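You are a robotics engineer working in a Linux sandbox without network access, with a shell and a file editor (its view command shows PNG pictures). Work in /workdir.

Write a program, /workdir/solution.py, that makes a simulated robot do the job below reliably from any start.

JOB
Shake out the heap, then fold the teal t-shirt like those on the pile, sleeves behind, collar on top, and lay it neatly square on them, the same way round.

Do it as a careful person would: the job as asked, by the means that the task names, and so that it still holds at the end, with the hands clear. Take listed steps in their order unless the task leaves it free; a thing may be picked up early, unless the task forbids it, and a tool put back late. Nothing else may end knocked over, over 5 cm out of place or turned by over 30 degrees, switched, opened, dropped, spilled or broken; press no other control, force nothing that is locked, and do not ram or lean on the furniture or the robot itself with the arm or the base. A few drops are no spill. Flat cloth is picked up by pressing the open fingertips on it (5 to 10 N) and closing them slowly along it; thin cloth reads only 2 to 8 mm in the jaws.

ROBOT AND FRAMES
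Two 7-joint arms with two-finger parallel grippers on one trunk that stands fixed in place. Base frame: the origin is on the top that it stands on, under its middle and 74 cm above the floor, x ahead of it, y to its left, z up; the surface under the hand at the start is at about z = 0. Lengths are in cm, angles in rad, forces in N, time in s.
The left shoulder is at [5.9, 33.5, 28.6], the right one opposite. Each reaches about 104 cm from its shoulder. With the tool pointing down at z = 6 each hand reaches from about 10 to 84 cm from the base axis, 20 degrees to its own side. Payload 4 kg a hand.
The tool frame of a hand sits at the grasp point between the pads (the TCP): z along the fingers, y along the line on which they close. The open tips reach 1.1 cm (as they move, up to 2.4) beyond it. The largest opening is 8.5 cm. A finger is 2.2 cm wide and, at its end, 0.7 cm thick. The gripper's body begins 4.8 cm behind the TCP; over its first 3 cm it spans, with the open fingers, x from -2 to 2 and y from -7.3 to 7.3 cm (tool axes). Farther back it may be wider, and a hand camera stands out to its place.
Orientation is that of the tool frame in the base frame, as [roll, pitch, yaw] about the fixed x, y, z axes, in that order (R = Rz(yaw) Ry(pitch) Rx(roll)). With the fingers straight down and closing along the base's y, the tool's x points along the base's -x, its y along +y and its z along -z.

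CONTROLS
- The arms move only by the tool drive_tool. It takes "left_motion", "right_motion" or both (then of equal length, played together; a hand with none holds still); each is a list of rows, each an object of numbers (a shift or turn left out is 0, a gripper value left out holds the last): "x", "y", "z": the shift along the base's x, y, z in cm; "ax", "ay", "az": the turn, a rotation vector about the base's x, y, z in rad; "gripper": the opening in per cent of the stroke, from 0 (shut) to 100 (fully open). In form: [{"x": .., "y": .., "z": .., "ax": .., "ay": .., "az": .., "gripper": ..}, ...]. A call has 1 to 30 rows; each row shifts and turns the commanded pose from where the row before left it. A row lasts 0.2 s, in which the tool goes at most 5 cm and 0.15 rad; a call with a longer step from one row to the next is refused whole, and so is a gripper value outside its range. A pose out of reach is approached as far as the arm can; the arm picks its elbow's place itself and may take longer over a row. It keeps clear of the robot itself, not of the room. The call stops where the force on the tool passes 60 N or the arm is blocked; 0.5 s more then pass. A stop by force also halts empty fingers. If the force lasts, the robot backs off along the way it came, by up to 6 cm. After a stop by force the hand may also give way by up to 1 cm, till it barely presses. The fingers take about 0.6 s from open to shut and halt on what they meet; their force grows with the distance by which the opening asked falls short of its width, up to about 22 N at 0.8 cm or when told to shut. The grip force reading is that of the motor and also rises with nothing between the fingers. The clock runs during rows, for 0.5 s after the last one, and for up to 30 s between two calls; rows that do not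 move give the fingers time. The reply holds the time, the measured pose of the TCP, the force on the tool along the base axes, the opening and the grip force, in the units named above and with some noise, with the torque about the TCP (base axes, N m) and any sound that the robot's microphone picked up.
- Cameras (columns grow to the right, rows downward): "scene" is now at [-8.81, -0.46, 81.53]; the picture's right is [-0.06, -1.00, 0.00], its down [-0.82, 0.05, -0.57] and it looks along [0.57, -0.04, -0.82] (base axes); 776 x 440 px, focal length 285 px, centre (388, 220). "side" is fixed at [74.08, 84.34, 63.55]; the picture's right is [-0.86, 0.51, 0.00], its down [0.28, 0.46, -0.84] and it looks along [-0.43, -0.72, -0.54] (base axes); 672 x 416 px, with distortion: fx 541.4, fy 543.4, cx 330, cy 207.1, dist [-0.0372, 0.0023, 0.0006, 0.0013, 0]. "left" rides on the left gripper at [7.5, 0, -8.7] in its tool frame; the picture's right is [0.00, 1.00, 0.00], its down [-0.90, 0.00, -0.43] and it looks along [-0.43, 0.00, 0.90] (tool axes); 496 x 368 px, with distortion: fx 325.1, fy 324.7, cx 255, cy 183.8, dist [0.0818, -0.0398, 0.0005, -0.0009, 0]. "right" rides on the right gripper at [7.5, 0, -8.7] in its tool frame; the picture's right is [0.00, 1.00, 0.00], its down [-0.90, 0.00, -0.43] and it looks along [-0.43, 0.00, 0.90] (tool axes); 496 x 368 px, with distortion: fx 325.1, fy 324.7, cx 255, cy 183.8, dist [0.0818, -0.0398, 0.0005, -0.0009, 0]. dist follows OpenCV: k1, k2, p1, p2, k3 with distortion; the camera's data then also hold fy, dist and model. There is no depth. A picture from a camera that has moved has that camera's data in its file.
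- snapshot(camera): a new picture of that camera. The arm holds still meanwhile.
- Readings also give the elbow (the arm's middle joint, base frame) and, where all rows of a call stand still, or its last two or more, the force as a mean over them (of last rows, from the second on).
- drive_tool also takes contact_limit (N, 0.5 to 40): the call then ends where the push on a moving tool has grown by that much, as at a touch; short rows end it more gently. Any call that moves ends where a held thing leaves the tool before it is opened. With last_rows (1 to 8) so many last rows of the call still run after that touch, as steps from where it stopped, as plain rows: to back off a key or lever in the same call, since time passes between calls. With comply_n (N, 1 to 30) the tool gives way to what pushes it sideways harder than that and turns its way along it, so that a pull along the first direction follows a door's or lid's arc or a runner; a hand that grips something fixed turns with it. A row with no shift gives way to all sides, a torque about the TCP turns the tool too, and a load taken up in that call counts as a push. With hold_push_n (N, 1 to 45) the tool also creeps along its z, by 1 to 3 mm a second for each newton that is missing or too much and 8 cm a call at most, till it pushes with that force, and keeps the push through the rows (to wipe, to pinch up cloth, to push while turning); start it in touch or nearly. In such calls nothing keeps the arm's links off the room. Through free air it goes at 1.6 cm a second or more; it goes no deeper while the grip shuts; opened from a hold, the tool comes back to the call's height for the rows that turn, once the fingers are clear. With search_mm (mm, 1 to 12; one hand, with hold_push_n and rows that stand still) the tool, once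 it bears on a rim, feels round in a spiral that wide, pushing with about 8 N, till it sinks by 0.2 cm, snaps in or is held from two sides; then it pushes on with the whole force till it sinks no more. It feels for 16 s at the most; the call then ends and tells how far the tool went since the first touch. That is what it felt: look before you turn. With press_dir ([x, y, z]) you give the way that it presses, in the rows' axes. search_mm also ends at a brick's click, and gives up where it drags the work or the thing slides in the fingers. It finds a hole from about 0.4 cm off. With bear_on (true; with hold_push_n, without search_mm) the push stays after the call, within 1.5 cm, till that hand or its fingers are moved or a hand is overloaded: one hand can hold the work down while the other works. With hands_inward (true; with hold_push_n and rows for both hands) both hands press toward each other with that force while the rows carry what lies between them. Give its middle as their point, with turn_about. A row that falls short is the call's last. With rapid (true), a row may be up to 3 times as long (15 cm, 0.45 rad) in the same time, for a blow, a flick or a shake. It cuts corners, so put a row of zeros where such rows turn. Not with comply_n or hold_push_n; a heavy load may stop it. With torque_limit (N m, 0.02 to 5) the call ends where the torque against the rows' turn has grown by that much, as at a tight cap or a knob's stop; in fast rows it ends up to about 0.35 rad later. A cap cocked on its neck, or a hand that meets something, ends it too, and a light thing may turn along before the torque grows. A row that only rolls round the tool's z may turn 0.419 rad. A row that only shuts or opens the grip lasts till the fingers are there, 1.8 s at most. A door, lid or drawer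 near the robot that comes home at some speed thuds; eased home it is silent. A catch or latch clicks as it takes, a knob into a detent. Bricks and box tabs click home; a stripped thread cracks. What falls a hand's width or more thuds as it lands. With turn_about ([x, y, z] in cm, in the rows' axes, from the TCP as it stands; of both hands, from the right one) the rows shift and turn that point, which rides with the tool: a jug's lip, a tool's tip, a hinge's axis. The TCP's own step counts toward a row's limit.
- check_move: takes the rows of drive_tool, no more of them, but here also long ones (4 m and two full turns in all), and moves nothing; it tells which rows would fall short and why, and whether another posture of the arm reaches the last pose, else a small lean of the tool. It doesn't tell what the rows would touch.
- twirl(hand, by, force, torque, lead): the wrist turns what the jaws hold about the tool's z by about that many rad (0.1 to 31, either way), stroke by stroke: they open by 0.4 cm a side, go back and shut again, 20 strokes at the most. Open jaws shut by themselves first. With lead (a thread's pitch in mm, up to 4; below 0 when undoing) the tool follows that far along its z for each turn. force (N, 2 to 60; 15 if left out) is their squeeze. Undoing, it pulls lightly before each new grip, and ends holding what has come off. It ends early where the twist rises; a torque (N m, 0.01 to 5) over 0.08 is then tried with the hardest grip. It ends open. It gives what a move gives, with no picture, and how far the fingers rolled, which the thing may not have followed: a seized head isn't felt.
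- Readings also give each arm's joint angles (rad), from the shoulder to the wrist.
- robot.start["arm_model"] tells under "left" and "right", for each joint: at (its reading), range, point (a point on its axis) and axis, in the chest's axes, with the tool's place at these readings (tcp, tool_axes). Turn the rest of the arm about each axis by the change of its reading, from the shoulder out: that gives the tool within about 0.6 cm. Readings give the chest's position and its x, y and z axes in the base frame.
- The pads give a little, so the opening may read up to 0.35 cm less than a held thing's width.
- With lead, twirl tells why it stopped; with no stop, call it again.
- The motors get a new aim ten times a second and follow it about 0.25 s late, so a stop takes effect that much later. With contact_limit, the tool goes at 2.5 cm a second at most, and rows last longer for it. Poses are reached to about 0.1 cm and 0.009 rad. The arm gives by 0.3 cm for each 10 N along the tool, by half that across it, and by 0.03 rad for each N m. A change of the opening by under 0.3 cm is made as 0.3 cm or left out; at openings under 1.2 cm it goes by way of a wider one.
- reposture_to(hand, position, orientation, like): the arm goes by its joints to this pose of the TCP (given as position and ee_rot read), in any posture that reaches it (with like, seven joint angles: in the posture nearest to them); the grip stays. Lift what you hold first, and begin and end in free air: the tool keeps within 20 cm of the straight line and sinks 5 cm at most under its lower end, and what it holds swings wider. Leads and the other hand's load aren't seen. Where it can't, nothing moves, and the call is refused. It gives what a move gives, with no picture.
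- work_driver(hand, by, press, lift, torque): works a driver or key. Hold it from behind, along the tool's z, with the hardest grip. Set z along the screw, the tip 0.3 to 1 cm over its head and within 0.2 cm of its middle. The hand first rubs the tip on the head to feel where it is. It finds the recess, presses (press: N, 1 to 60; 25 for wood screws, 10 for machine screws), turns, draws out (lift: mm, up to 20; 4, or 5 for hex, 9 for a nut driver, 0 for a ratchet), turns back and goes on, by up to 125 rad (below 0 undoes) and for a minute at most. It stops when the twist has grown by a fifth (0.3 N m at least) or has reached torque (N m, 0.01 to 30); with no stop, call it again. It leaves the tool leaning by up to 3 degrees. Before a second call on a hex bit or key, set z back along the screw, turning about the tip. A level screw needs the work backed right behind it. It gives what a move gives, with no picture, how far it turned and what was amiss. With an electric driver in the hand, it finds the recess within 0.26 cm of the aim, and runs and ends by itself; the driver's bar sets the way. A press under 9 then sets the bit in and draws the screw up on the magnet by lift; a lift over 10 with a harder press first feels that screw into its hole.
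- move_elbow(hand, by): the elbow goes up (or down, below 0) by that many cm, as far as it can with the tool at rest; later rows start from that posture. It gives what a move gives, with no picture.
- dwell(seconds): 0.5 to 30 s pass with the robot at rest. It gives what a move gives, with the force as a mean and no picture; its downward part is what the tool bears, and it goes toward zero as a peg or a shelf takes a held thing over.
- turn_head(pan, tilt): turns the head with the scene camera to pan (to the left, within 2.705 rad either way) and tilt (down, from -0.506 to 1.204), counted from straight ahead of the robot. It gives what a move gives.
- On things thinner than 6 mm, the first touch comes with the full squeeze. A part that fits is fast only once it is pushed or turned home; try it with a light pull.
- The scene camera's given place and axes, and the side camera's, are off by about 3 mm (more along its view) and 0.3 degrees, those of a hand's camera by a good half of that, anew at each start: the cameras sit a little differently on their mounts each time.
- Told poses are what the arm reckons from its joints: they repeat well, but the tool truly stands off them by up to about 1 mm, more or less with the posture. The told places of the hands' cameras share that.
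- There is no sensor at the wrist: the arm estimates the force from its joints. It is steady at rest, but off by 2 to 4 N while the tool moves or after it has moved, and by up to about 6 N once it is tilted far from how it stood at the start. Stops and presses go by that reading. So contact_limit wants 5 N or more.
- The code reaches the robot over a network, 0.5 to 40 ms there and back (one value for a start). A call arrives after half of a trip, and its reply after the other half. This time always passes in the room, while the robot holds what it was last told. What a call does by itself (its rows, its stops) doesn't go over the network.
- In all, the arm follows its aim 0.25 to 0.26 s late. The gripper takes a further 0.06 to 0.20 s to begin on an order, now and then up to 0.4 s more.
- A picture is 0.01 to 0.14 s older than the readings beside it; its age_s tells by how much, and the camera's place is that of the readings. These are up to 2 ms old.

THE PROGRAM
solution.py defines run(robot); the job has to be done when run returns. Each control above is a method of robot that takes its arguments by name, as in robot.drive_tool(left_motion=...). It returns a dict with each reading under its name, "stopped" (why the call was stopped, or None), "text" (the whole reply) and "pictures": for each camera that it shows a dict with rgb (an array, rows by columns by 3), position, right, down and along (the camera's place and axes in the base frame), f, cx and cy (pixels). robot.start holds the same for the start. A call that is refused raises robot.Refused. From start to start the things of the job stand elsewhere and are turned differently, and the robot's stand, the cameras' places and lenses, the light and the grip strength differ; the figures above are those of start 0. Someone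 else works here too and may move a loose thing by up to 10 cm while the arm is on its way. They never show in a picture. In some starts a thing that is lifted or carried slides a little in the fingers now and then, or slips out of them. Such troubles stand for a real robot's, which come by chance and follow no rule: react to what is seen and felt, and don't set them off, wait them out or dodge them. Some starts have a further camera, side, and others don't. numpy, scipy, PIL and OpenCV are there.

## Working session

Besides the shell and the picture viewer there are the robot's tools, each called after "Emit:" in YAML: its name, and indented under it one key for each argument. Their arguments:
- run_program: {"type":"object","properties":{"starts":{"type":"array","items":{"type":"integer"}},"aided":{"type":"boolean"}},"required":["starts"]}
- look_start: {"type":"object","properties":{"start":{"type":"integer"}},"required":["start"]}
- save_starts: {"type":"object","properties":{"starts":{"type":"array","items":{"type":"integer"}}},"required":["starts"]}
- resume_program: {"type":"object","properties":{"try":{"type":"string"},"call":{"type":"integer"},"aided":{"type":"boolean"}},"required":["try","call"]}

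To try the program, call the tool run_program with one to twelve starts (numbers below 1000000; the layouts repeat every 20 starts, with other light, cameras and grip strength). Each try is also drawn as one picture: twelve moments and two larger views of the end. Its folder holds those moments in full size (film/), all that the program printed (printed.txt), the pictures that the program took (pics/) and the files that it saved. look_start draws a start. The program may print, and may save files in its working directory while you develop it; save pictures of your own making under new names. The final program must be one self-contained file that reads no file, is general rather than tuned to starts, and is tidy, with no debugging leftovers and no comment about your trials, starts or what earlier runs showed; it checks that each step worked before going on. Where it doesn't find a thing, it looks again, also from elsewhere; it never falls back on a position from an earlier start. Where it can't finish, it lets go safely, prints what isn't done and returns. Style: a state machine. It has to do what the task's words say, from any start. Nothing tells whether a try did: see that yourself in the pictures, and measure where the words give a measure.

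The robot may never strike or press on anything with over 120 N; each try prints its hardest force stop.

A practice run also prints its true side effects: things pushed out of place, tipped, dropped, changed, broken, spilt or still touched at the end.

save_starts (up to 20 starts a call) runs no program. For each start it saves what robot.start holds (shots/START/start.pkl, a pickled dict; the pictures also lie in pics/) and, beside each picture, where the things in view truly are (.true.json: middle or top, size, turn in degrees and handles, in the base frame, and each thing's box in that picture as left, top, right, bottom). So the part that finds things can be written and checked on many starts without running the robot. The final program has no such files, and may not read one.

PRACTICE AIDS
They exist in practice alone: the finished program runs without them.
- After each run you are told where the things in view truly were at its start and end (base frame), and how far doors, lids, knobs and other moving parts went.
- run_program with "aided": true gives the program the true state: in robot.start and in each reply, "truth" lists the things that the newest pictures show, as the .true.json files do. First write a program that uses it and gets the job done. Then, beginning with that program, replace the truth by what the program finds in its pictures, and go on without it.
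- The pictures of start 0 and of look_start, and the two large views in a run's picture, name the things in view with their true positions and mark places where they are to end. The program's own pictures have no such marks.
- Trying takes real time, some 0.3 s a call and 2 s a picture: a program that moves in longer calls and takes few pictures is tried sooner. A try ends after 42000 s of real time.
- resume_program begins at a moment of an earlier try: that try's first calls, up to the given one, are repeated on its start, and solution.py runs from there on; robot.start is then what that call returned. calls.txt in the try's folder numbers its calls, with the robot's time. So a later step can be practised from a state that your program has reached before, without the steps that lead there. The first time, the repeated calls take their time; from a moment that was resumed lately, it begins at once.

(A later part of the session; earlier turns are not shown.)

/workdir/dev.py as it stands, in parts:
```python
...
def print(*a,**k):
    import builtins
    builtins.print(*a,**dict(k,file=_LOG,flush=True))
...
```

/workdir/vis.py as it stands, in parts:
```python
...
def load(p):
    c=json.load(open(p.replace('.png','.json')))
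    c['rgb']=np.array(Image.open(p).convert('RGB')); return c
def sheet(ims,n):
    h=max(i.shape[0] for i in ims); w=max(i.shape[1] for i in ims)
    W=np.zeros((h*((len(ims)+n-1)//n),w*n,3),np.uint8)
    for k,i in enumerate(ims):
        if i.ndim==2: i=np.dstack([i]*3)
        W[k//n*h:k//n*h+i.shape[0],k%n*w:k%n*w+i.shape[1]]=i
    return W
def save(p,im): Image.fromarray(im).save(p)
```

View /workdir/v/a.png

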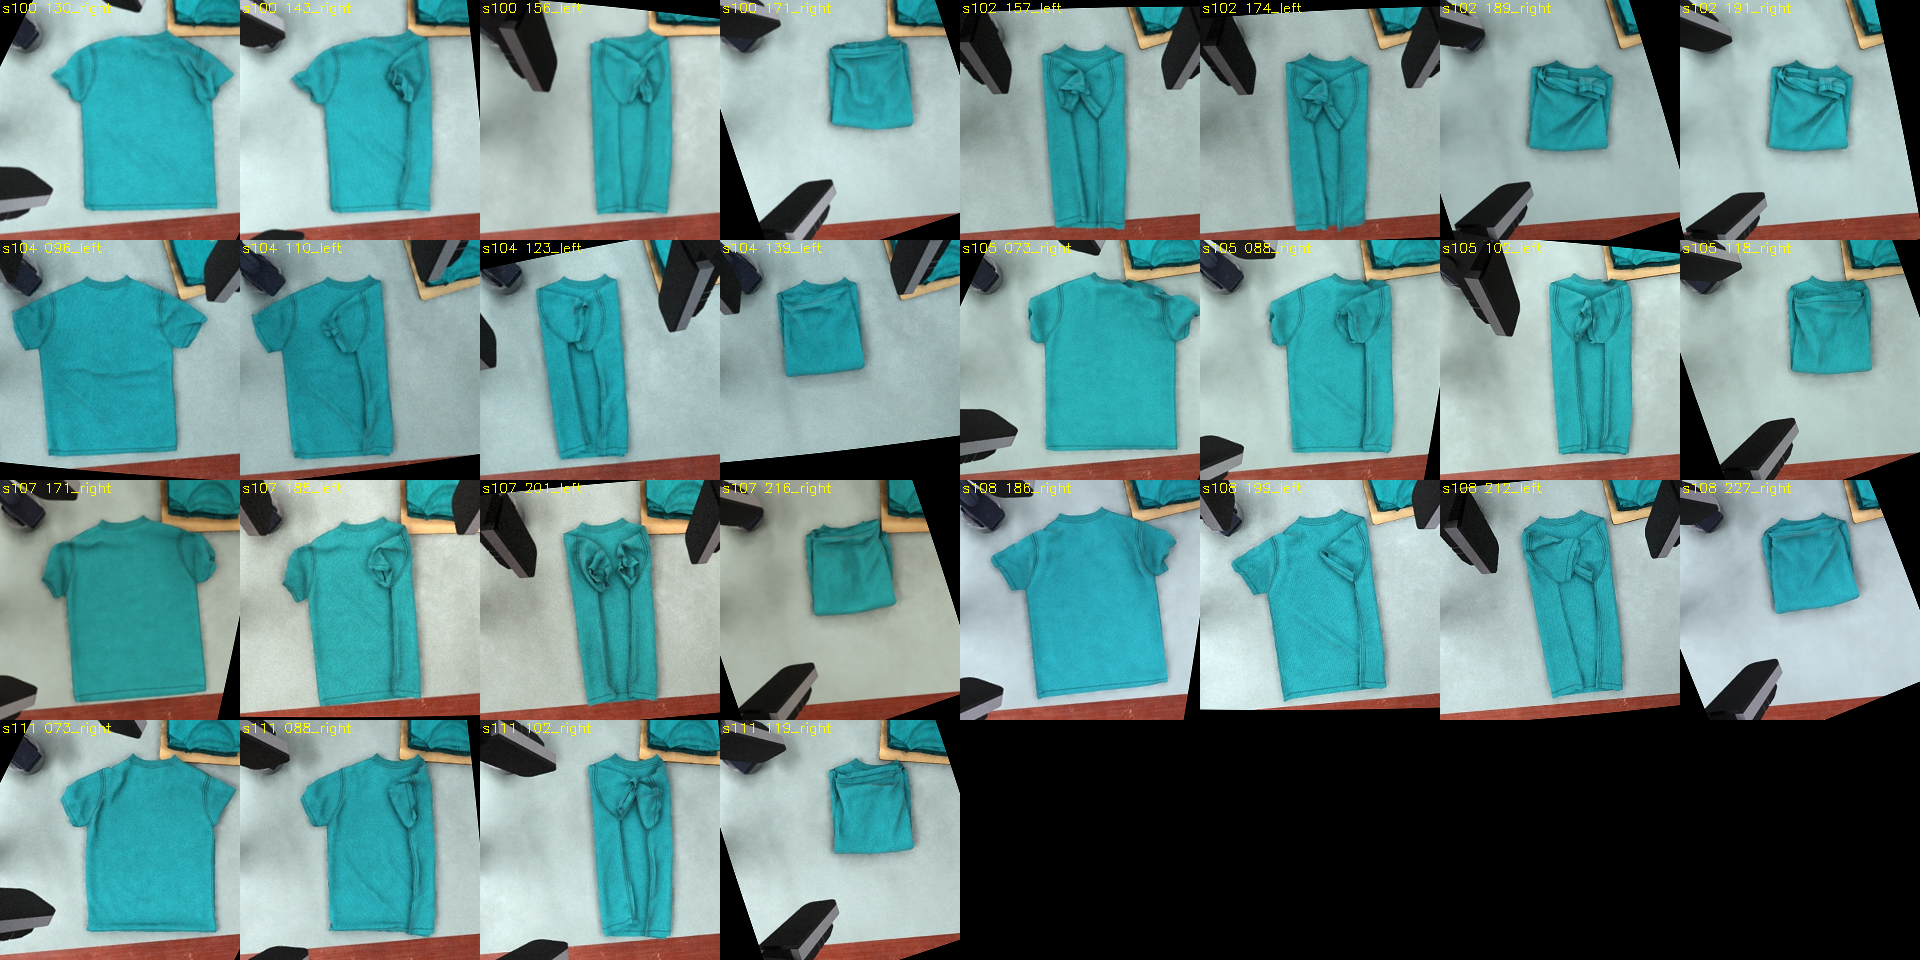

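```bash
cd /workdir && python3 - <<'E'
import glob,os
from vis import *
d='runs/023_start106'
ps=sorted(glob.glob(d+'/pics/*scene.png')); print(len(ps))
ims=[]
for p in ps:
    c=load(p); im=c['rgb'][20:400,150:650]; im=cv2.resize(np.clip(im*1.3,0,255).astype(np.uint8),None,fx=0.48,fy=0.48,interpolation=cv2.INTER_AREA)
    cv2.putText(im,os.path.basename(p)[:3],(2,12),0,0.45,(255,255,0),1); ims.append(im)
save('v/a.png',sheet(ims,8))
E
cat runs/023_start106/printed.txt | head -20; cat src/a_geo.py
```

```text
70
stretch: an arm fell short of its goal
stretch: an arm fell short of its goal
spread: an arm fell short of its goal
spread: an arm fell short of its goal
spread: an arm fell short of its goal
stretch: an arm fell short of its goal
spread: an arm fell short of its goal
The shirt is not folded and on the pile: too many attempts.
"""Shake out a crumpled t-shirt, fold it like those on the pile and lay it on them."""
import itertools
import re

import cv2
import numpy as np
from scipy.optimize import minimize
from scipy.spatial.transform import Rotation

HANDS = ("left", "right")

# ---------------------------------------------------------------- geometry


def unit(v):
    v = np.asarray(v, float)
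    return v / np.maximum(np.linalg.norm(v, axis=-1, keepdims=True), 1e-9)


def heading_of(v):
    v = np.asarray(v, float)
    return np.arctan2(v[..., 1], v[..., 0])


def direction(angle):
    return np.stack([np.cos(angle), np.sin(angle)], -1)


def left_of(v):
    v = np.asarray(v, float)
    return np.stack([-v[..., 1], v[..., 0]], -1)


def wrap(angle):
    return (angle + np.pi) % (2 * np.pi) - np.pi


def turned(points, angle):
    points = np.asarray(points, float)
    return points * np.cos(angle) + left_of(points) * np.sin(angle)


def at_height(xy, z):
    xy = np.asarray(xy, float)
    return np.concatenate([xy, np.broadcast_to(z, xy.shape[:-1])[..., None]], -1)


def length(v):
    return np.linalg.norm(v, axis=-1)


# ---------------------------------------------------------------- arm model
# A hand's pose is [x, y, z, heading, lean_x, lean_y]: the place of the shut fingertips, with the
# tool pointing down and its camera towards the heading, then turned by the level rotation lean.

SHOULDER = {"left": np.array([6.0, 33.0, 28.6]), "right": np.array([6.0, -33.0, 28.6])}
UPPER_ARM, FOREARM, WRIST_TO_TIP, TCP_TO_TIP = 42.1, 31.4, 33.8, 2.4
CAMERA_ON_HAND, CAMERA_TILT = np.array([7.5, 0.0, -11.1]), 0.445
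MAST = np.array([[0.0, 0, 3, 6.5], [2.0, 0, 9, 5.5]]
                + [[-3 - z / 12, 0, z, 4.5] for z in range(14, 71, 7)])


def poses(xy, z, heading=0.0, lean=(0.0, 0.0)):
    xy, lean = np.asarray(xy, float), np.asarray(lean, float)
    columns = np.broadcast_arrays(xy[..., 0], xy[..., 1], z, heading, lean[..., 0], lean[..., 1])
    return np.stack(columns, -1).astype(float)


def shifted(pose, xy=(0.0, 0.0), z=0.0):
    return pose + poses(xy, z)


def lean_towards(xy, angle):
    """The lean that swings the fingers by angle towards the level direction xy."""
    return -left_of(unit(xy)) * np.asarray(angle)[..., None]


def pointing(lean):
    """Where the fingers point at a lean."""
    angle = length(lean)
    return at_height(left_of(unit(lean)) * np.sin(angle)[..., None], -np.cos(angle))


def tool_axes(pose):
    """Rotation matrices of the tool for poses (..., 6)."""
    flat = pose.reshape(-1, 6)
    c, s = np.cos(flat[:, 3]), np.sin(flat[:, 3])
    zero = np.zeros_like(c)
    down = np.stack([c, s, zero, s, -c, zero, zero, zero, zero - 1], -1).reshape(-1, 3, 3)
    lean = Rotation.from_rotvec(at_height(flat[:, 4:], 0.0)).as_matrix()
    return (lean @ down).reshape(pose.shape[:-1] + (3, 3))


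def azimuth(hand, pose):
    return heading_of(pose[..., :2] - SHOULDER[hand][:2])


def elbow_for(hand, wrist):
    """The elbow's highest place for a place of the wrist."""
    shoulder = SHOULDER[hand]
    line = unit(wrist - shoulder)
    span = np.clip(length(wrist - shoulder), 12, UPPER_ARM + FOREARM - 0.1)[..., None]
    along = (span ** 2 + UPPER_ARM ** 2 - FOREARM ** 2) / (2 * span)
    upward = unit(np.array([0, 0, 1.0]) - line * line[..., 2:])
    return shoulder + line * along + upward * np.sqrt(np.maximum(UPPER_ARM ** 2 - along ** 2, 0))


def reaching(hand, pose):
    """Poses in the air lean outward as far as their height and distance demand."""
    extra = np.linspace(0, 1.4, 21)
    leans = pose[..., None, 4:] + lean_towards(direction(azimuth(hand, pose))[..., None, :], extra)
    fingers = pointing(leans)
    wrist = pose[..., None, :3] - WRIST_TO_TIP * fingers
    straight = np.sum(unit(wrist - elbow_for(hand, wrist)) * fingers, -1)
    excess = np.maximum(length(wrist - SHOULDER[hand]) - 70.0, 30 * (np.cos(1.86) - straight))
    choice = np.minimum(np.maximum(excess, 0).argmin(-1), np.select([pose[..., 2] > 5, pose[..., 2] > 0.7], [20, 4], 0))
    lean = np.take_along_axis(leans, choice[..., None, None], -2)[..., 0, :]
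    return np.concatenate([pose[..., :4], lean], -1)


def in_reach(hand, pose):
    """The pose, moved towards or from the shoulder where the arm would be stretched or folded up."""
    wrist = pose[..., :3] - WRIST_TO_TIP * pointing(pose[..., 4:]) - SHOULDER[hand]
    near, far = (np.sqrt(np.maximum(span ** 2 - wrist[..., 2] ** 2, 0)) for span in (25.5, 72.0))
    out = length(wrist[..., :2])
    return pose + poses(unit(wrist[..., :2]) * (np.clip(out, near, far) - out)[..., None], 0.0)


def finer(path):
    """A path (..., n, 6) with the middles of its stretches added."""
    return np.concatenate([path[..., :1, :], np.stack([(path[..., :-1, :] + path[..., 1:, :]) / 2, path[..., 1:, :]],
                                                      -2).reshape(path.shape[:-2] + (-1, 6))], -2)


def arm_spheres(hand, pose, elbow=None):
    """Spheres (..., n, 4) that cover an arm."""
    shoulder, tip, axes = SHOULDER[hand], pose[..., :3], tool_axes(pose)
    wrist = tip - WRIST_TO_TIP * axes[..., 2]
    elbow = elbow_for(hand, wrist) if elbow is None else elbow
    parts = [(np.broadcast_to(shoulder * [1, 1, f], tip.shape), 5.2) for f in (0.1, 0.4, 0.7, 1.0)]
    parts += [(shoulder + (elbow - shoulder) * f, 5.2) for f in (0.17, 0.34, 0.5, 0.67, 0.84, 1.0)]
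    parts += [(elbow + (wrist - elbow) * f, 4.8) for f in (0.2, 0.4, 0.6, 0.8, 1.0)]
    for x, z, radius in ((0, -27.5, 4.6), (0, -21.5, 4.4), (0, -15.5, 4.2), (0, -9.5, 4.0),
                         (0, -3.5, 2.2), (7.5, -12, 2.8), (5.0, -18.5, 3.6)):
        parts.append((tip + axes[..., 0] * x + axes[..., 2] * z, radius))
    return np.stack([at_height(centre, radius) for centre, radius in parts], -2)


def gap_between(a, b):
    a3, b3 = a[..., :3], b[..., :3]
    square = (np.sum(a3 ** 2, -1)[..., :, None] + np.sum(b3 ** 2, -1)[..., None, :]
              - 2 * a3 @ np.swapaxes(b3, -1, -2))
    return (np.sqrt(np.maximum(square, 0)) - a[..., :, None, 3] - b[..., None, :, 3]).min((-1, -2))


def ease(paths):
    """Least margin, in cm, to the limits of reach, joints and robot along paths {hand: (..., n, 6)}."""
    margins, bodies = [], []
    for hand, path in paths.items():
        axes = tool_axes(path)
        wrist = path[..., :3] - WRIST_TO_TIP * axes[..., 2]
        elbow = elbow_for(hand, wrist)
        span = length(wrist - SHOULDER[hand])
        fore = np.einsum("...i,...ij->...j", unit(wrist - elbow), axes)
        bend, roll = np.arccos(np.clip(fore[..., 2], -1, 1)), heading_of(fore)
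        body = arm_spheres(hand, path, elbow)
        bodies.append(body)
        out = np.minimum(length(wrist[..., :2] - SHOULDER[hand][:2]), length(path[..., :2] - SHOULDER[hand][:2]))
        margins += [span - 24.6, 2 * (72.5 - span), 25 * (2.0 - bend), out - 17.0,
                    15 * (2.95 - np.abs(np.unwrap(roll, axis=-1))),
                    gap_between(body[..., 4:, :], MAST), gap_between(body[..., 15:, :], body[..., :4, :]) - 1]
    if len(bodies) == 2:
        margins.append(gap_between(*bodies) - 2)
    return np.min(np.broadcast_arrays(*margins), axis=(0, -1))


def each_way(tracks, first):
    """The margins and the paths by hand of the ways to run two tracks (..., 2, n, 6), the first with the hand first.

    A track's heading runs along the cloth, so each camera may face either way."""
    hands = (first, HANDS[first == "left"])
    base = [reaching(hand, tracks[..., i, :, :]) for i, hand in enumerate(hands)]
    for flips in itertools.product((0.0, np.pi), repeat=2):
        paths = {hand: path + poses((0, 0), 0, flip) for hand, path, flip in zip(hands, base, flips)}
        margin = ease(paths)
        for hand, path in paths.items():
            margin = margin - 0.1 * np.abs(wrap(path[..., 3] - azimuth(hand, path))).max(-1)
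        yield margin, paths


def best_margin(tracks, firsts=HANDS):
    return np.max([margin for first in firsts for margin, _ in each_way(tracks, first)], axis=0)


def both_hands(tracks, first):
    return max(each_way(tracks, first), key=lambda way: way[0])
```

View /workdir/v/a.png

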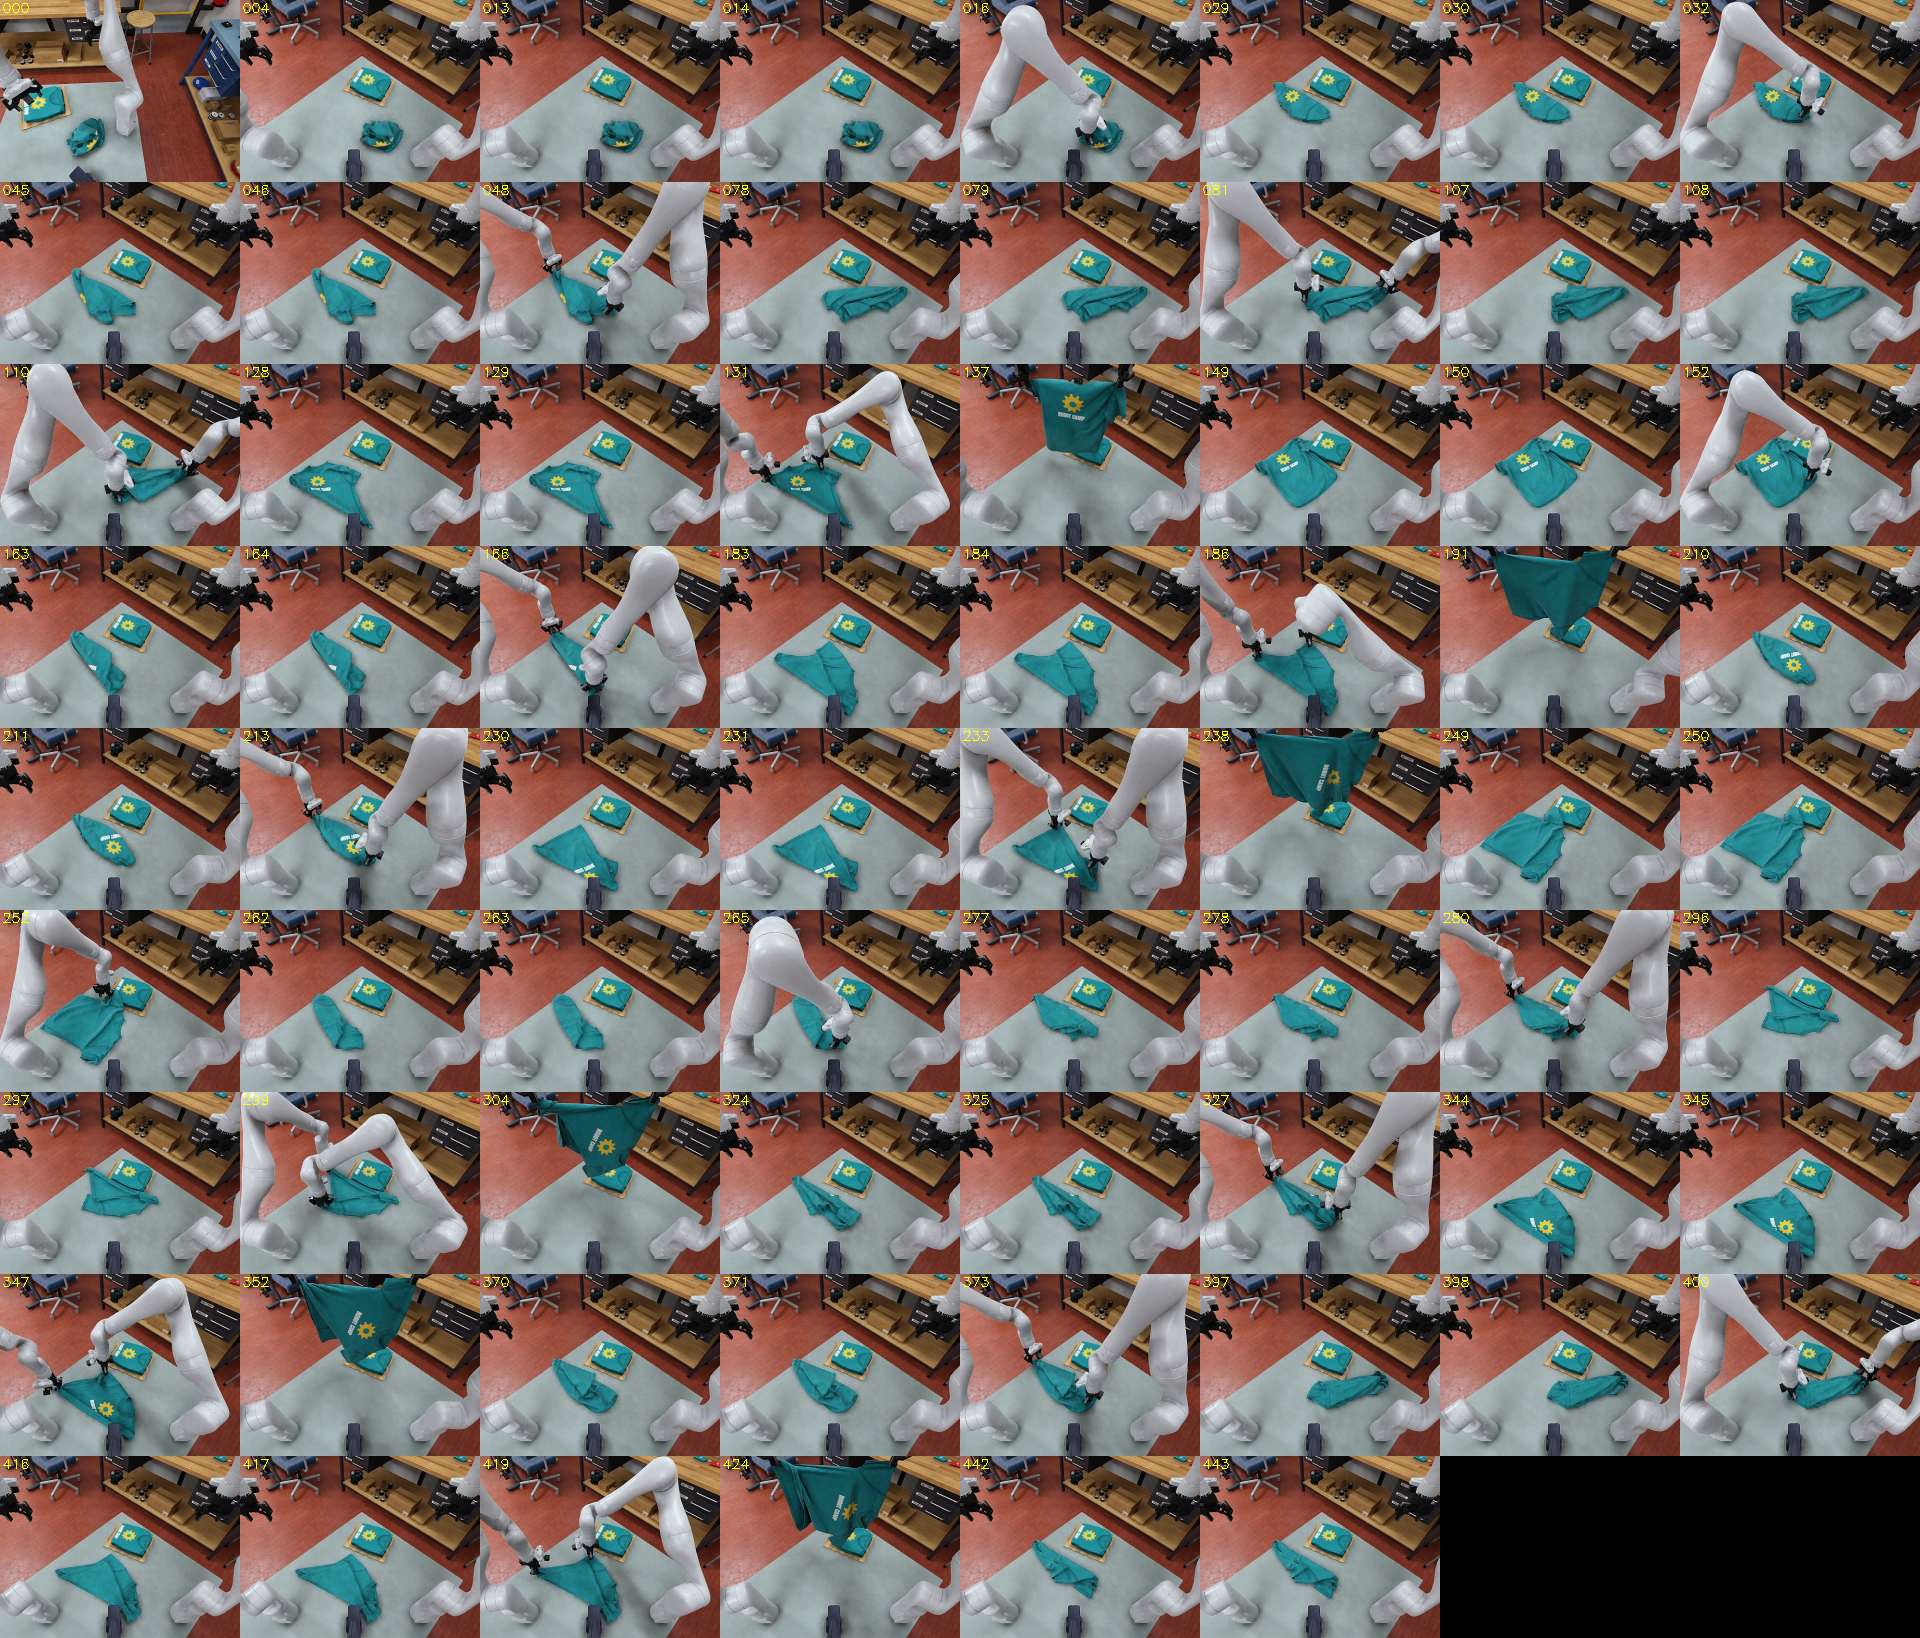

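```bash
cd /workdir && cat t3.py t6.py; echo ------; cat t7.py | head -40; echo ------; cat t35.py; echo -----; wc -l mock.py kin.py dev.py dry.py; cat dev.py
```

```text
import runpy,json,sys,numpy as np,os,time
os.system('./mk.sh'); globals().update({k:v for k,v in runpy.run_path('solution.py').items() if not k.startswith('__')})
def planner(i):
    T=json.load(open(f'shots/{i}/pics/000_scene.true.json'))['things']
    pile=Pile(np.array(T[1]['centre'][:2]),np.radians(T[1]['yaw']+90),np.array([22.9,20.4]),4.3,None)
    table=np.array([[81,-7],[23,-63],[-65,26],[-7,82.]]) if i==6 else np.array([[83,10],[-5,-78],[-65,-18],[23,70.]])
    return Planner(filled(table),pile),pile
if __name__=='__main__':
  for i in (3,0):
    t=time.time(); P,pile=planner(i); print('start',i,round(time.time()-t,1),'s',len(P.flat_merit),'best flat',P.flat_merit.max().round(1))
    for first in HANDS:
        for side in (1,-1):
            out=[]
            for hl in (90,-90):
                for hr in (90,-90):
                    now={'left':reaching('left',poses((44,16),56,np.radians(hl))),'right':reaching('right',poses((44,-16),56,np.radians(hr)))}
                    m,paths,b=P.two_hand_lay(P.flats,spreading_tracks(side),P.flat_merit,first,now)
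                    out.append(f'{m:5.1f} {np.degrees(P.flats.neck[b]):3.0f} {P.flats.middle[b]}')
            print(first,side,' | '.join(out))
from t3 import *
def parts(paths):
    bodies=[];out={}
    for hand, path in paths.items():
        axes = tool_axes(path); wrist = path[..., :3] - WRIST_TO_TIP * axes[..., 2]; elbow = elbow_for(hand, wrist)
        span = length(wrist - SHOULDER[hand]); fore = np.einsum("...i,...ij->...j", unit(wrist - elbow), axes)
        bend, roll = np.arccos(np.clip(fore[..., 2], -1, 1)), heading_of(fore); body = arm_spheres(hand, path, elbow); bodies.append(body)
        o = np.minimum(length(wrist[..., :2] - SHOULDER[hand][:2]), length(path[..., :2] - SHOULDER[hand][:2]))
        for k,v in dict(near=span-24.6,far=2*(72.5-span),bend=25*(2-bend),out=o-17,roll=15*(2.95-np.abs(np.unwrap(roll))),mast=gap_between(body[..., 4:, :], MAST),own=gap_between(body[..., 15:, :], body[..., :4, :])-1).items(): out[hand[0]+k]=v
    if len(bodies)==2: out['arms']=gap_between(*bodies)-2
    return {k:np.round(v,1).tolist() for k,v in out.items() if v.min()<1}
if __name__=='__main__':
  for i in (3,0,2,13,5):
    P,pile=planner(i); print(i,pile.middle,round(np.degrees(pile.collar)))
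    for l in (0.6,0.8,1.0):
        m,paths=both_hands(stacking_tracks(pile,l),P.first); print('  ',l,round(m,1),parts(paths))
  print({h:p.round(1).tolist() for h,p in paths.items()})
------
from t3 import *
import pickle,glob
def load_job(run,n,layout):
    v=pickle.load(open(glob.glob(f'runs/{run}/view_{n:02d}*')[0],'rb'))
    J=Job.__new__(Job); J.planner,J.pile=planner(layout); J.shirt=v['shirt']; J.matcher=M
    J.view=View([],0); J.view.seen=v['seen']; J.view.colour=v['colour']+1.; J.arms=Arms.__new__(Arms); return J,v
M=Matcher()
if __name__=='__main__':
    J,v=load_job('mock_3_1',2,3); J.face=1
    flat=M.fit(J.shirt,v['seen'],True)[0]; fit=min([flat]+M.fit(J.shirt,v['seen'],False),key=lambda f:f.cost)
    print(fit.overlap,fit.frame.middle,np.degrees(fit.frame.neck),fit.fold,[ (J.corner(fit,p,6.5),fit.cover(p),fit.beyond_fold(p)) for p in (HEM,-HEM)], v['T']['own_corners'])
    print(J.plan_hang(fit,BY_HEM))
------
from t3 import *
np.set_printoptions(precision=1,suppress=True)
for s in (1,-1): print(side_fold_tracks(s)[:,[0,3,6,7,8],:3])
for i in (0,2,3,6,9,13,16,18):
    P,pile=planner(i); print(i,P.best_flat.middle,round(np.degrees(P.best_flat.neck)),np.array(list(P.folding_margins(P.best_flat))),P.flats[1][0].round(1))
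-----
  109 mock.py
   35 kin.py
  106 dev.py
   33 dry.py
  283 total


# ================= DEV =================
import time as _t, pickle as _pk, traceback as _tb
_LOG=open('log.txt','w'); _T0=_t.time(); _TRUTH={}
def L(*a): print(*a,file=_LOG,flush=True)
def R1(x): return np.round(np.asarray(x,float),1).tolist()
class Proxy:
    def __init__(s,r): s.r=r; s.start=r.start; s.Refused=r.Refused; s.n=0
    def __getattr__(s,name):
        def call(**k):
            a=getattr(s.r,name)(**k); s.n+=1
            for t in a.get('truth',[]) or []:
                if t.get('name')=='teal t-shirt': _TRUTH.update(t)
            if name=='snapshot':
                p=a['pictures'][k['camera']]; _pk.dump(dict(a,pictures={k['camera']:p},T=dict(_TRUTH)),open(f"snap_{s.n:03d}_{k['camera']}.pkl",'wb'))
                L(f"  {s.n} snap {k['camera']}", *( [_TRUTH['own_corners'],'neck',_TRUTH['neck'],'open',_TRUTH['lies_open'],'top',_TRUTH['top_z']] if _TRUTH else []))
            elif 'clock' in a:
                rows=len(k.get('left_motion') or k.get('right_motion') or [])
                L(f"  {s.n} {_t.time()-_T0:.0f}s clk {a['clock']:.1f} {name[:5]} {rows} {[x[:6] for x in k if 'motion' not in x]}",*[f"{h[0]}{R1(a[h+'_position'])} w{a[h+'_grip_width']} F{R1(a[h+'_force'])} q3={a[h+'_joint angles'][2]:.1f} q7={a[h+'_joint angles'][6]:.1f}" for h in HANDS],a['stopped'] or '')
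                extra=[l for l in a.get('text','').split('\n') if l and not l.startswith(('clock','left_','right_','chest','head','left joints','right joints'))]
                if extra and not a['stopped']: L('      TEXT',extra)
            return a
        return call
def _wrap(cls,name,before=None,after=None):
    f=getattr(cls,name)
    def g(s,*a,**k):
        if before: before(s,*a)
        r=f(s,*a,**k)
        if after: after(s,r,*a)
        return r
    g.__name__=name; setattr(cls,name,g)
_N=[0]
def _save(job,tag):
    _N[0]+=1
    _pk.dump(dict(colour=(job.view.colour-1).astype(np.uint8),seen=job.view.seen,shirt=job.shirt,T=dict(_TRUTH),hist=list(job.history),call=job.robot.n),open(f'view_{_N[0]:02d}_{tag}.pkl','wb'))
for _n in ('survey','inspect','shake','stretch','spread','smooth','loosen','fold_first_side','fold_second_side','fold_half','stack','check_stack','take_back','let_go'):
    _wrap(Job,_n,before=lambda s,n=_n:L('STATE',n))
_wrap(Job,'see_shirt',after=lambda s,r,*a:(_save(s,s.history[-1]),L('  shirt area',round(area(s.shirt)),'long',R1(longest_way(s.shirt)[1])) if r else None))
_wrap(Job,'measure_pile',after=lambda s,p,*a:L('  pile',R1(p.middle),'collar',R1(np.degrees(wrap(p.collar))),R1(p.size),'top',R1(p.top),'emblem',R1(turned(p.emblem-p.middle,-p.collar))))
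def _kp(f): return np.array([f.locate(on_side(p,s),[0,1])[0] for p in (HEM,CUFF) for s in (1,-1)])
def _err(f):
    if not _TRUTH: return 0
    T=np.array(_TRUTH['own_corners'])[:,:2]; K=_kp(f)
    return min(length(K-T).max(),length(K[[1,0,3,2]]-T).max(),length(K[[1,0,2,3]]-T).max(),length(K[[0,1,3,2]]-T).max())
_wrap(Matcher,'fit',after=lambda s,r,*a:L('  fits',[f'c{f.cost:.2f} o{f.overlap:.2f} e{_err(f):.0f}' for f in r[:4]],R1(r[0].frame.middle),R1(np.degrees(wrap(r[0].frame.neck)))))
_LAY={}
_wrap(Planner,'two_hand_lay',after=lambda s,r,*a:_LAY.update({id(r[1]):(r[1],R1(r[0]),R1(a[0][0].middle[r[2]]),R1(np.degrees(a[0][0].neck[r[2]])))}))
_wrap(Job,'lay',before=lambda s,p,*a:L('  lay',*_LAY[id(p)][1:]))
_wrap(Job,'hang',before=lambda s,p,*a:L('  hang ease',R1(ease(p))))
_wrap(Planner,'flat_lay',after=lambda s,r,hold,now,h,side:L('  first',h[0],'side',side,R1(r[0])) if now is _JOB[0].arms.pose else None)
def _shape(s,r,*a):
    hs=np.arange(2.,44,6); L('  sides',R1(r.reach(0,1,hs)),R1(r.reach(0,-1,hs)),'ends',R1(r.ends([-9,-6,0,6,9])),'frame',R1(r.frame.middle),R1(np.degrees(r.frame.neck)))
_wrap(Job,'look_down',after=_shape)
def _flat(s,r,S):
    hem,sh=S.ends([-13,-7,0,7,13])[0],S.ends([-9,-7,7,9])[1]
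    L('  flat?',bool(r),'w',R1(S.widths().min()),'hem',R1(np.ptp(hem)),R1(sh-np.median(hem)),'cr',R1(100*creased(s.view,filled(S.frame.to_table(PANEL))&s.shirt)),'m',R1(list(s.planner.folding_margins(S.frame))))
_wrap(Job,'lies_flat',after=_flat)
_JOB=[]
_en=emblem_near
def emblem_near(view,place,radius):
    r=_en(view,place,radius)
    if radius==12.0 and (r is None or length(r-place)>0.6): L('  emblem off',None if r is None else R1(r-place))
    return r
_unw=Arms.unwound
def _unwound(s,paths):
    if _JOB[0].history[-1] not in ('inspect','stretch'): L('  ease',R1(ease(paths)))
    return _unw(s,paths)
Arms.unwound=_unwound
_pic=Arms.picture
_move=Arms.move
def _mv(s,*legs,**k):
    r=_move(s,*legs,**k)
    if FILM and any(LEAST_HOLD<s.opening(h)<2 for h in HANDS) and 'contact_limit' not in k:
        for c in ('side','scene'):
            if c in s.robot.start['pictures']: s.robot.r.snapshot(camera=c); s.robot.n+=1
    return r
Arms.move=_mv
FILM=True
VARIANTS={}
REAL=12500
_ins=Job.inspect
def inspect(s):
    r=_ins(s)
    if _t.time()-_T0>REAL and r.__name__!='fold_first_side': raise GiveUp('real time')
    return r
Job.inspect=inspect
_chk=Job.check_stack
def check_stack(s):
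    r=_chk(s)
    if r is None: s.arms.picture('scene')
    return r
Job.check_stack=check_stack
def _mis(s,r,o): L('  matches',bool(r),'edges',R1(np.abs(turned(o.footprint(0.0)-s.middle,-s.collar))-s.size/2),'emblem',R1(turned(o.emblem-s.emblem,-s.collar)),'T',{k:_TRUTH.get(k) for k in('centre','corners','top_z')})
_wrap(Pile,'matches',after=_mis)
_wrap(Planner,'stacking',after=lambda s,r,f,fold,end:L('  stacking',R1(r[0]),'fold',R1(fold),'end',R1(end),'fill',R1(100*area(_JOB[0].shirt)/np.diff(np.percentile(f.to_pattern(PLACES[_JOB[0].shirt]),[.5,99.5],axis=0),axis=0).prod()),'size',R1(np.diff(np.percentile(f.to_pattern(PLACES[_JOB[0].shirt]),[.5,99.5],axis=0),axis=0)[0])))
def print(*a,**k):
    import builtins
    builtins.print(*a,**dict(k,file=_LOG,flush=True))
def run(robot):
    v=VARIANTS.get(tuple(round(x) for x in robot.start['left_position']+robot.start['right_position']),{}); globals().update(v); L('VARIANT',v)
    job=Job(Proxy(robot)); _JOB.append(job); job.grips=globals().get('PRE',[]); job.face=int(__import__('os').environ.get('FACE',0));
    try: job.run()
    except GiveUp as e: L('GIVEUP',e)
    except Exception: L(_tb.format_exc())
    job.arms.settle(HANDS); L('END',' '.join(job.history))
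```

```bash
cd /workdir && cat mock.py; sed -n 1,200p runs/023_start106/calls.txt | awk '{printf "%s:%s:%s ", $1,$2,substr($4,1,2)}' | head -c 2500
```

```text
import pickle,sys,os,json,runpy,numpy as np,cv2
sys.path.insert(0,'/workdir')
from kin import *
import vis
from scipy.spatial import Delaunay
HALF=np.array([[17,0],[17,26.5],[20.6,25.2],[27.5,33],[16.3,41.8],[6.5,45.5],[2.5,44]]); PAT=np.r_[HALF,HALF[::-1]*[-1,1]]
FLAT=eval(os.environ.get('FLAT','None'))
class Cloth:
    def __init__(s,c,seed,FLAT=None):
        rim=np.concatenate([np.linspace(a,b,int(np.linalg.norm(b-a)/2)+1,endpoint=False) for a,b in zip(PAT,np.roll(PAT,-1,0))])
        ins=lambda p:cv2.pointPolygonTest(PAT.astype(np.float32),(float(p[0]),float(p[1])),True)
        g=[(u+(j%2),v) for j,v in enumerate(np.arange(0,46,1.75)) for u in np.arange(-28,28,2.)]
        s.uv=np.r_[rim,[p for p in g if ins(p)>1.0]]; t=Delaunay(s.uv).simplices; s.t=np.array([k for k in t if ins(s.uv[k].mean(0))>0.05])
        e=np.unique(np.sort(np.r_[s.t[:,:2],s.t[:,1:],s.t[:,::2]],1),axis=0); D=np.linalg.norm(s.uv[:,None]-s.uv,axis=2)
        b=np.argwhere(np.triu((D>3.2)&(D<3.7))); s.e=np.r_[e,b]; s.k=np.r_[np.ones(len(e)),np.full(len(b),0.004)]; s.l=D[s.e[:,0],s.e[:,1]]; s.D=D
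        r=np.random.RandomState(seed); s.x=np.c_[s.uv-[0,23],np.full(len(s.uv),.3)]
        for i in range(0 if FLAT else 4):
            a=r.rand()*6.28; n=np.array([np.cos(a),np.sin(a),0]); s.x-=np.r_[s.x.mean(0)[:2],0]; d=s.x@n-r.rand()*4; m=d>0; s.x[m]-=2*d[m,None]*n; s.x[m,2]+=.01
        s.x[:,:2]+=c[:2]-s.x[:,:2].mean(0)
        if FLAT: a=np.radians(FLAT[2]-90); s.x[:,:2]=(s.uv-[0,23])@np.array([[np.cos(a),np.sin(a)],[-np.sin(a),np.cos(a)]])+FLAT[:2]
        s.v=np.zeros_like(s.x); s.held={}; s.order=r.rand(len(s.x))*0; s.time=0
        import scipy.sparse as sp
        n=len(s.e); s.G=sp.csr_matrix((np.r_[np.ones(n),-np.ones(n)],(np.r_[np.arange(n),np.arange(n)],np.r_[s.e[:,0],s.e[:,1]]))); s.GT=s.G.T.tocsr()
    def step(s,tips0,tips1,floor):
        if not s.held and np.abs(s.v).max()<1: return
        N=100; dt=.2/N
        for i in range(N):
            s.v[:,2]-=981*dt; s.v*=0.992; p=s.x+s.v*dt
            for it in range(3):
                for h,(idx,off) in s.held.items(): p[idx]=tips0[h][0]+(tips1[h][0]-tips0[h][0])*(i+1)/N+off@tips1[h][1].T
                d=s.G@p; L=np.sqrt((d*d).sum(1))+1e-9; p-=s.GT@(d*(s.k*(L-s.l)/L*0.25)[:,None])
            fl=floor(p); pen=fl-p[:,2]; m=(pen>0)&(s.x[:,2]>fl-1); dxy=(p-s.x)[m,:2]; n=np.linalg.norm(dxy,axis=1)+1e-9
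            p[m,:2]-=dxy*np.minimum(1,0.9*pen[m]/n)[:,None]; p[m,2]=fl[m]
            s.v=(p-s.x)/dt; s.x=p
        s.time+=.2; s.order[s.x[:,2]>floor(s.x)+.7]=s.time
class R:
    class Refused(Exception): pass
    def __init__(s,i,seed):
        s.start=pickle.load(open(f'/workdir/shots/{i}/start.pkl','rb')); T=json.load(open(f'/workdir/shots/{i}/pics/000_scene.true.json'))['things']
        s.s=dict(s.start,text=''); s.arm={h:Arm(s.start['arm_model'][h],np.array(s.start['chest position'])) for h in('left','right')}
        s.c=Cloth(np.array(T[0]['centre']),seed); s.pc=np.array(T[1]['centre'][:2]); s.pa=np.radians(T[1]['yaw']+90); s.cams=s.start['pictures']; s.n=0
        s.table=np.array([[81,-7],[23,-63],[-65,26],[-7,82.]]) if i==6 else np.array([[83,10],[-5,-78],[-65,-18],[23,70.]])
        s.turn_head(0,1); s.ax=np.array([[np.cos(s.pa),np.sin(s.pa)],[-np.sin(s.pa),np.cos(s.pa)]])
    def floor(s,p):
        q=np.abs((p[:,:2]-s.pc)@s.ax.T); return np.where((q[:,0]<12.2)&(q[:,1]<10.7),5.2,0.3)
    def pose(s,h): return np.array(s.s[h+'_position']),Rot.from_euler('xyz',s.s[h+'_ee_rot']).as_matrix()
    def tips(s): return {h:(s.pose(h)[0]+2.4*s.pose(h)[1][:,2],s.pose(h)[1]) for h in('left','right')}
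    def drive_tool(s,left_motion=None,right_motion=None,rapid=False,contact_limit=None,hold_push_n=None,**k):
        M={h:m for h,m in(('left',left_motion),('right',right_motion)) if m}; n=len(next(iter(M.values()))); assert n<=30 and all(len(m)==n for m in M.values()); s.s['stopped']=None
        json.dumps(M)
        for i in range(n):
            t0=s.tips()
            for h,rows in M.items():
                r=rows[i]; p,Rm=s.pose(h); q=np.array(s.s[h+'_joint angles'])
                d=np.array([r.get(a,0) for a in 'xyz']); w=np.array([r.get('a'+a,0) for a in 'xyz'])
                assert np.linalg.norm(d)<=(15 if rapid else 5) and np.linalg.norm(w)<=(.45 if rapid else .15)
                p=p+d; Rm=rotv(w)@Rm
                if hold_push_n: p[2]=(s.floor(p[None])[0]+0.1)-2.4*Rm[2,2]
                q0=q.copy(); q0[2]=0; q,e=s.arm[h].ik(p,Rm,q,q0=q0)
                if e>0.02: print('IK short',s.n,h,p.round(1),round(e,2),q.round(2))
                s.s[h+'_position']=p.tolist(); s.s[h+'_ee_rot']=Rot.from_matrix(Rm).as_euler('xyz').tolist(); s.s[h+'_joint angles']=q.tolist(); s.s[h+'_elbow']=s.arm[h].fk(q)[2][3].tolist()
                if 'gripper' in r:
                    assert 0<=r['gripper']<=100
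                    if r['gripper']==0 and h not in s.c.held and s.s[h+'_grip_width']>0:
                        l=(s.c.x-(p+2.4*Rm[:,2]))@Rm; idx=np.where((np.abs(l[:,0])<1.6)&(np.abs(l[:,1])<2.2)&(np.abs(l[:,2])<2.5))[0]
                        s.s[h+'_grip_width']=0.4 if len(idx) else 0
                        if len(idx):
                            d=s.c.x[idx]-s.c.x.mean(0); far=l[idx,1]*np.sign(l[:,1].mean()); off=np.c_[l[idx,0],np.zeros(len(idx)),-(far.max()-far)*0.8-0.3]; s.c.held[h]=(idx,off)
                    elif r['gripper']>0: s.c.held.pop(h,None); s.s[h+'_grip_width']=r['gripper']*.085
            s.c.step(t0,s.tips(),s.floor); s.s['clock']+=.2
            if contact_limit and len(s.c.held)==2:
                a,b=[v[0] for v in s.c.held.values()]
                if (np.linalg.norm(s.c.x[a][:,None]-s.c.x[b],axis=2)-s.c.D[np.ix_(a,b)]).max()>1: s.s['stopped']='contact'; break
        for i in range(2): s.c.step(s.tips(),s.tips(),s.floor)
        s.s['clock']+=.5; s.n+=1; return dict(s.s)
    def snapshot(s,camera):
        c=dict(s.cams[camera]); s.n+=1; s.k=getattr(s,'k',0)+1
        if FLAT and s.k==5: s.c=Cloth(np.zeros(3),0,FLAT)
        if camera in('left','right'):
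            p,Rm=s.pose(camera); c.update(position=p+Rm@[7.5,0,-8.7],right=Rm@[0,1,0],down=Rm@[-.902,0,-.432],along=Rm@[-.432,0,.902])
        im=np.zeros_like(c['rgb']); im[:]=(150,60,50)
        def poly(P,col):
            u,v=vis.project(dict(c,dist=None) if len(P)>30 else c,P)
            if u.min()>-9e3: cv2.fillPoly(im,[(np.c_[u,v]*16).astype(np.int32)],col,shift=4)
        T=np.concatenate([np.linspace(a,b,10) for a,b in zip(s.table,np.roll(s.table,-1,0))]); T[:,0]=np.maximum(T[:,0],-20); T=np.c_[T,np.zeros(len(T))]
        u,v=vis.project(dict(c,dist=None),T); k=u>-9e3; cv2.fillConvexPoly(im,cv2.convexHull(np.c_[u,v][k].astype(np.int32)),(140,160,158))
        box=np.array([[1,1],[1,-1],[-1,-1],[-1,1.]]); W=lambda q,z:np.c_[s.pc+q@s.ax,np.full(len(q),z)]
        poly(W(box*[14.2,11.5],.8),(200,155,100))
        for z in np.arange(1,5,.5): poly(W(box*[12.2,10.7],z),(30,120,128))
        a=np.linspace(0,6.28,20); poly(W(np.c_[np.cos(a),np.sin(a)]*4-[3.4,0],4.6),(225,200,40))
        X=s.c.x[s.c.t]; U=s.c.uv[s.c.t]; nrm=np.cross(X[:,1]-X[:,0],X[:,2]-X[:,0]); sg=np.sign(np.cross(np.c_[U[:,1]-U[:,0],np.zeros(len(U))],np.c_[U[:,2]-U[:,0],np.zeros(len(U))])[:,2])
        front=(nrm*(c['position']-X[:,0])).sum(1)*sg<0; u,v=vis.project(c,X); ord_=np.argsort(X[:,:,2].mean(1).round(0)+1e-4*s.c.order[s.c.t].mean(1))
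        for k in ord_:
            if u[k].min()>-9e3: cv2.fillConvexPoly(im,(np.c_[u[k],v[k]]*16).astype(np.int32),(225,200,40) if front[k] and np.linalg.norm(U[k].mean(0)-[0,30])<4 else ((35,135,140) if front[k] else (28,115,122)),shift=4)
        if camera in('left','right'): im[235:,:135]=20; im[235:,375:]=20
        c['rgb']=im; vis.save(f'pics/{s.n:03d}_{camera}.png',im); a={}; a['pictures']={camera:c}
        K=lambda p:s.c.x[np.argmin(np.linalg.norm(s.c.uv-p,axis=1))].round(1).tolist()
        a['truth']=[dict(name='teal t-shirt',own_corners=[K(p) for p in([17,0],[-17,0],[27.5,33],[-27.5,33])],neck=K([0,44]),lies_open=0,top_z=0)]; return a
    def turn_head(s,pan,tilt):
        c=dict(s.cams['scene']); f=np.array([np.cos(pan),np.sin(pan),0]); z=np.array([0,0,1.])
        c.update(position=np.array([-9.1,0,81.2]),right=np.cross(f,z),along=f*np.cos(tilt)-z*np.sin(tilt),down=-f*np.sin(tilt)-z*np.cos(tilt)); s.cams=dict(s.cams,scene=c); s.n+=1; return dict(s.s)
    def reposture_to(s,hand,position,orientation,like):
        q,e=s.arm[hand].ik(np.array(position),Rot.from_euler('xyz',orientation).as_matrix(),np.array(like)); print('reposture',hand,q.round(2),round(e,3))
        s.s[hand+'_position']=list(position); s.s[hand+'_ee_rot']=list(orientation); s.s[hand+'_joint angles']=q.tolist(); s.s[hand+'_elbow']=s.arm[hand].fk(q)[2][3].tolist(); s.s['clock']+=2; s.n+=1; return dict(s.s)
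    def move_elbow(s,hand,by): print('move_elbow',hand); s.n+=1; return dict(s.s)
    def dwell(s,seconds): return dict(s.s)
if __name__=='__main__':
    d=f'/workdir/runs/mock_{sys.argv[1]}_{sys.argv[2]}'; os.system(f'rm -rf {d}; mkdir -p {d}/pics'); os.chdir(d)
    runpy.run_path('/workdir/solution.py',init_globals=dict(PRE=[np.zeros(2)]*2 if FLAT else []))['run'](R(int(sys.argv[1]),int(sys.argv[2])))
1:1.7:tu 2:5.9:dr 3:5.9:sn 4:8.7:dr 5:8.8:sn 6:10.5:dr 7:10.5:sn 8:17.4:dr 9:21.3:re 10:21.3:sn 11:21.3:sn 12:21.4:sn 13:24.4:dr 14:24.5:sn 15:30.6:dr 16:37.0:dr 17:40.9:dr 18:44.4:dr 19:44.4:sn 20:45.4:dr 21:45.4:sn 22:47.1:dr 23:47.1:sn 24:47.2:sn 25:47.2:sn 26:50.7:dr 27:50.7:sn 28:60.1:dr 29:65.9:dr 30:69.2:dr 31:71.9:dr 32:71.9:sn 33:72.9:dr 34:72.9:sn 35:75.2:dr 36:75.2:sn 37:75.3:sn 38:75.3:sn 39:80.0:dr 40:80.0:sn 41:84.2:dr 42:87.2:dr 43:90.3:dr 44:91.9:dr 45:93.9:dr 46:97.1:dr 47:99.0:dr 48:100.1:dr 49:101.8:dr 50:101.8:sn 51:102.8:dr 52:102.8:sn 53:105.3:dr 54:111.7:dr 55:116.5:dr 56:119.3:dr 57:119.3:sn 58:120.3:dr 59:120.4:sn 60:122.1:dr 61:128.5:re 62:128.5:sn 63:128.6:sn 64:128.7:sn 65:132.2:dr 66:132.2:sn 67:141.8:dr 68:144.3:dr 69:146.8:dr 70:148.5:dr 71:150.4:dr 72:153.6:dr 73:154.3:dr 74:155.4:dr 75:157.0:dr 76:157.1:sn 77:158.0:dr 78:158.0:sn 79:160.3:dr 80:168.1:dr 81:172.4:dr 82:175.7:dr 83:175.7:sn 84:176.6:dr 85:176.6:sn 86:179.0:dr 87:179.0:sn 88:179.1:sn 89:179.1:sn 90:183.0:dr 91:183.0:sn 92:192.2:dr 93:195.1:dr 94:198.4:dr 95:200.0:dr 96:202.0:dr 97:206.1:dr 98:207.2:dr 99:210.1:dr 100:210.1:sn 101:210.1:sn 102:211.1:dr 103:211.1:sn 104:211.1:sn 105:213.7:dr 106:213.7:sn 107:213.8:sn 108:213.8:sn 109:217.8:dr 110:217.8:sn 111:227.7:dr 112:231.3:dr 113:233.2:dr 114:235.6:dr 115:235.6:sn 116:238.8:dr 117:242.7:dr 118:246.0:dr 119:246.0:sn 120:246.1:sn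 121:247.2:dr 122:247.2:sn 123:247.3:sn 124:249.9:dr 125:249.9:sn 126:250.0:sn 127:250.1:sn 128:254.1:dr 129:254.1:sn 130:264.6:dr 131:270.8:dr 132:274.8:dr 133:278.2:dr 134:278.2:sn 135:279.2:dr 136:279.2:sn 137:281.5:dr 138:281.5:sn 139:281.6:sn 140:281.6:sn 141:286.6:dr 142:286.6:sn 143:297.4:dr 144:301.7:dr 145:304.6:dr 146:306.2:dr 147:308.2:dr 148:313.4:dr 149:316.4:dr 150:316.4:sn 151:316.4:sn 152:317.9:dr 153:317.9:sn 154:318.0:sn 155:321.2:dr 156:321.2:sn 157:321.2:sn 158:321.3:sn 159:325.7:dr 160:325.8:sn 161:335.7:dr 162:338.4:dr 163:340.1:dr 164:341.9:dr 165:341.9:sn 166:344.9:dr 167:348.1:dr 168:349.0:dr 169:350.1:dr 170:351.8:dr 171:351.8:sn 172:352.7:dr 173:352.7:sn 174:355.2:dr 175:362.2:dr 176:365.6:dr 177:369.1:dr 178:369.1:sn 179:370.2:dr 180:370.2:sn 181:372.6:dr 182:372.6:sn 183:372.6:sn 184:372.7:sn 185:376.9:dr 186:376.9:sn 187:386.4:dr 188:390.2:dr 189:393.0:dr 190:394.6:dr 191:396.6:dr 192:402.4:dr 193:406.1:dr 194:406.1:sn 195:406.1:sn 196:407.2:dr 197:407.2:sn 198:407.2:sn 199:410.1:dr 200:415.5:re 
```

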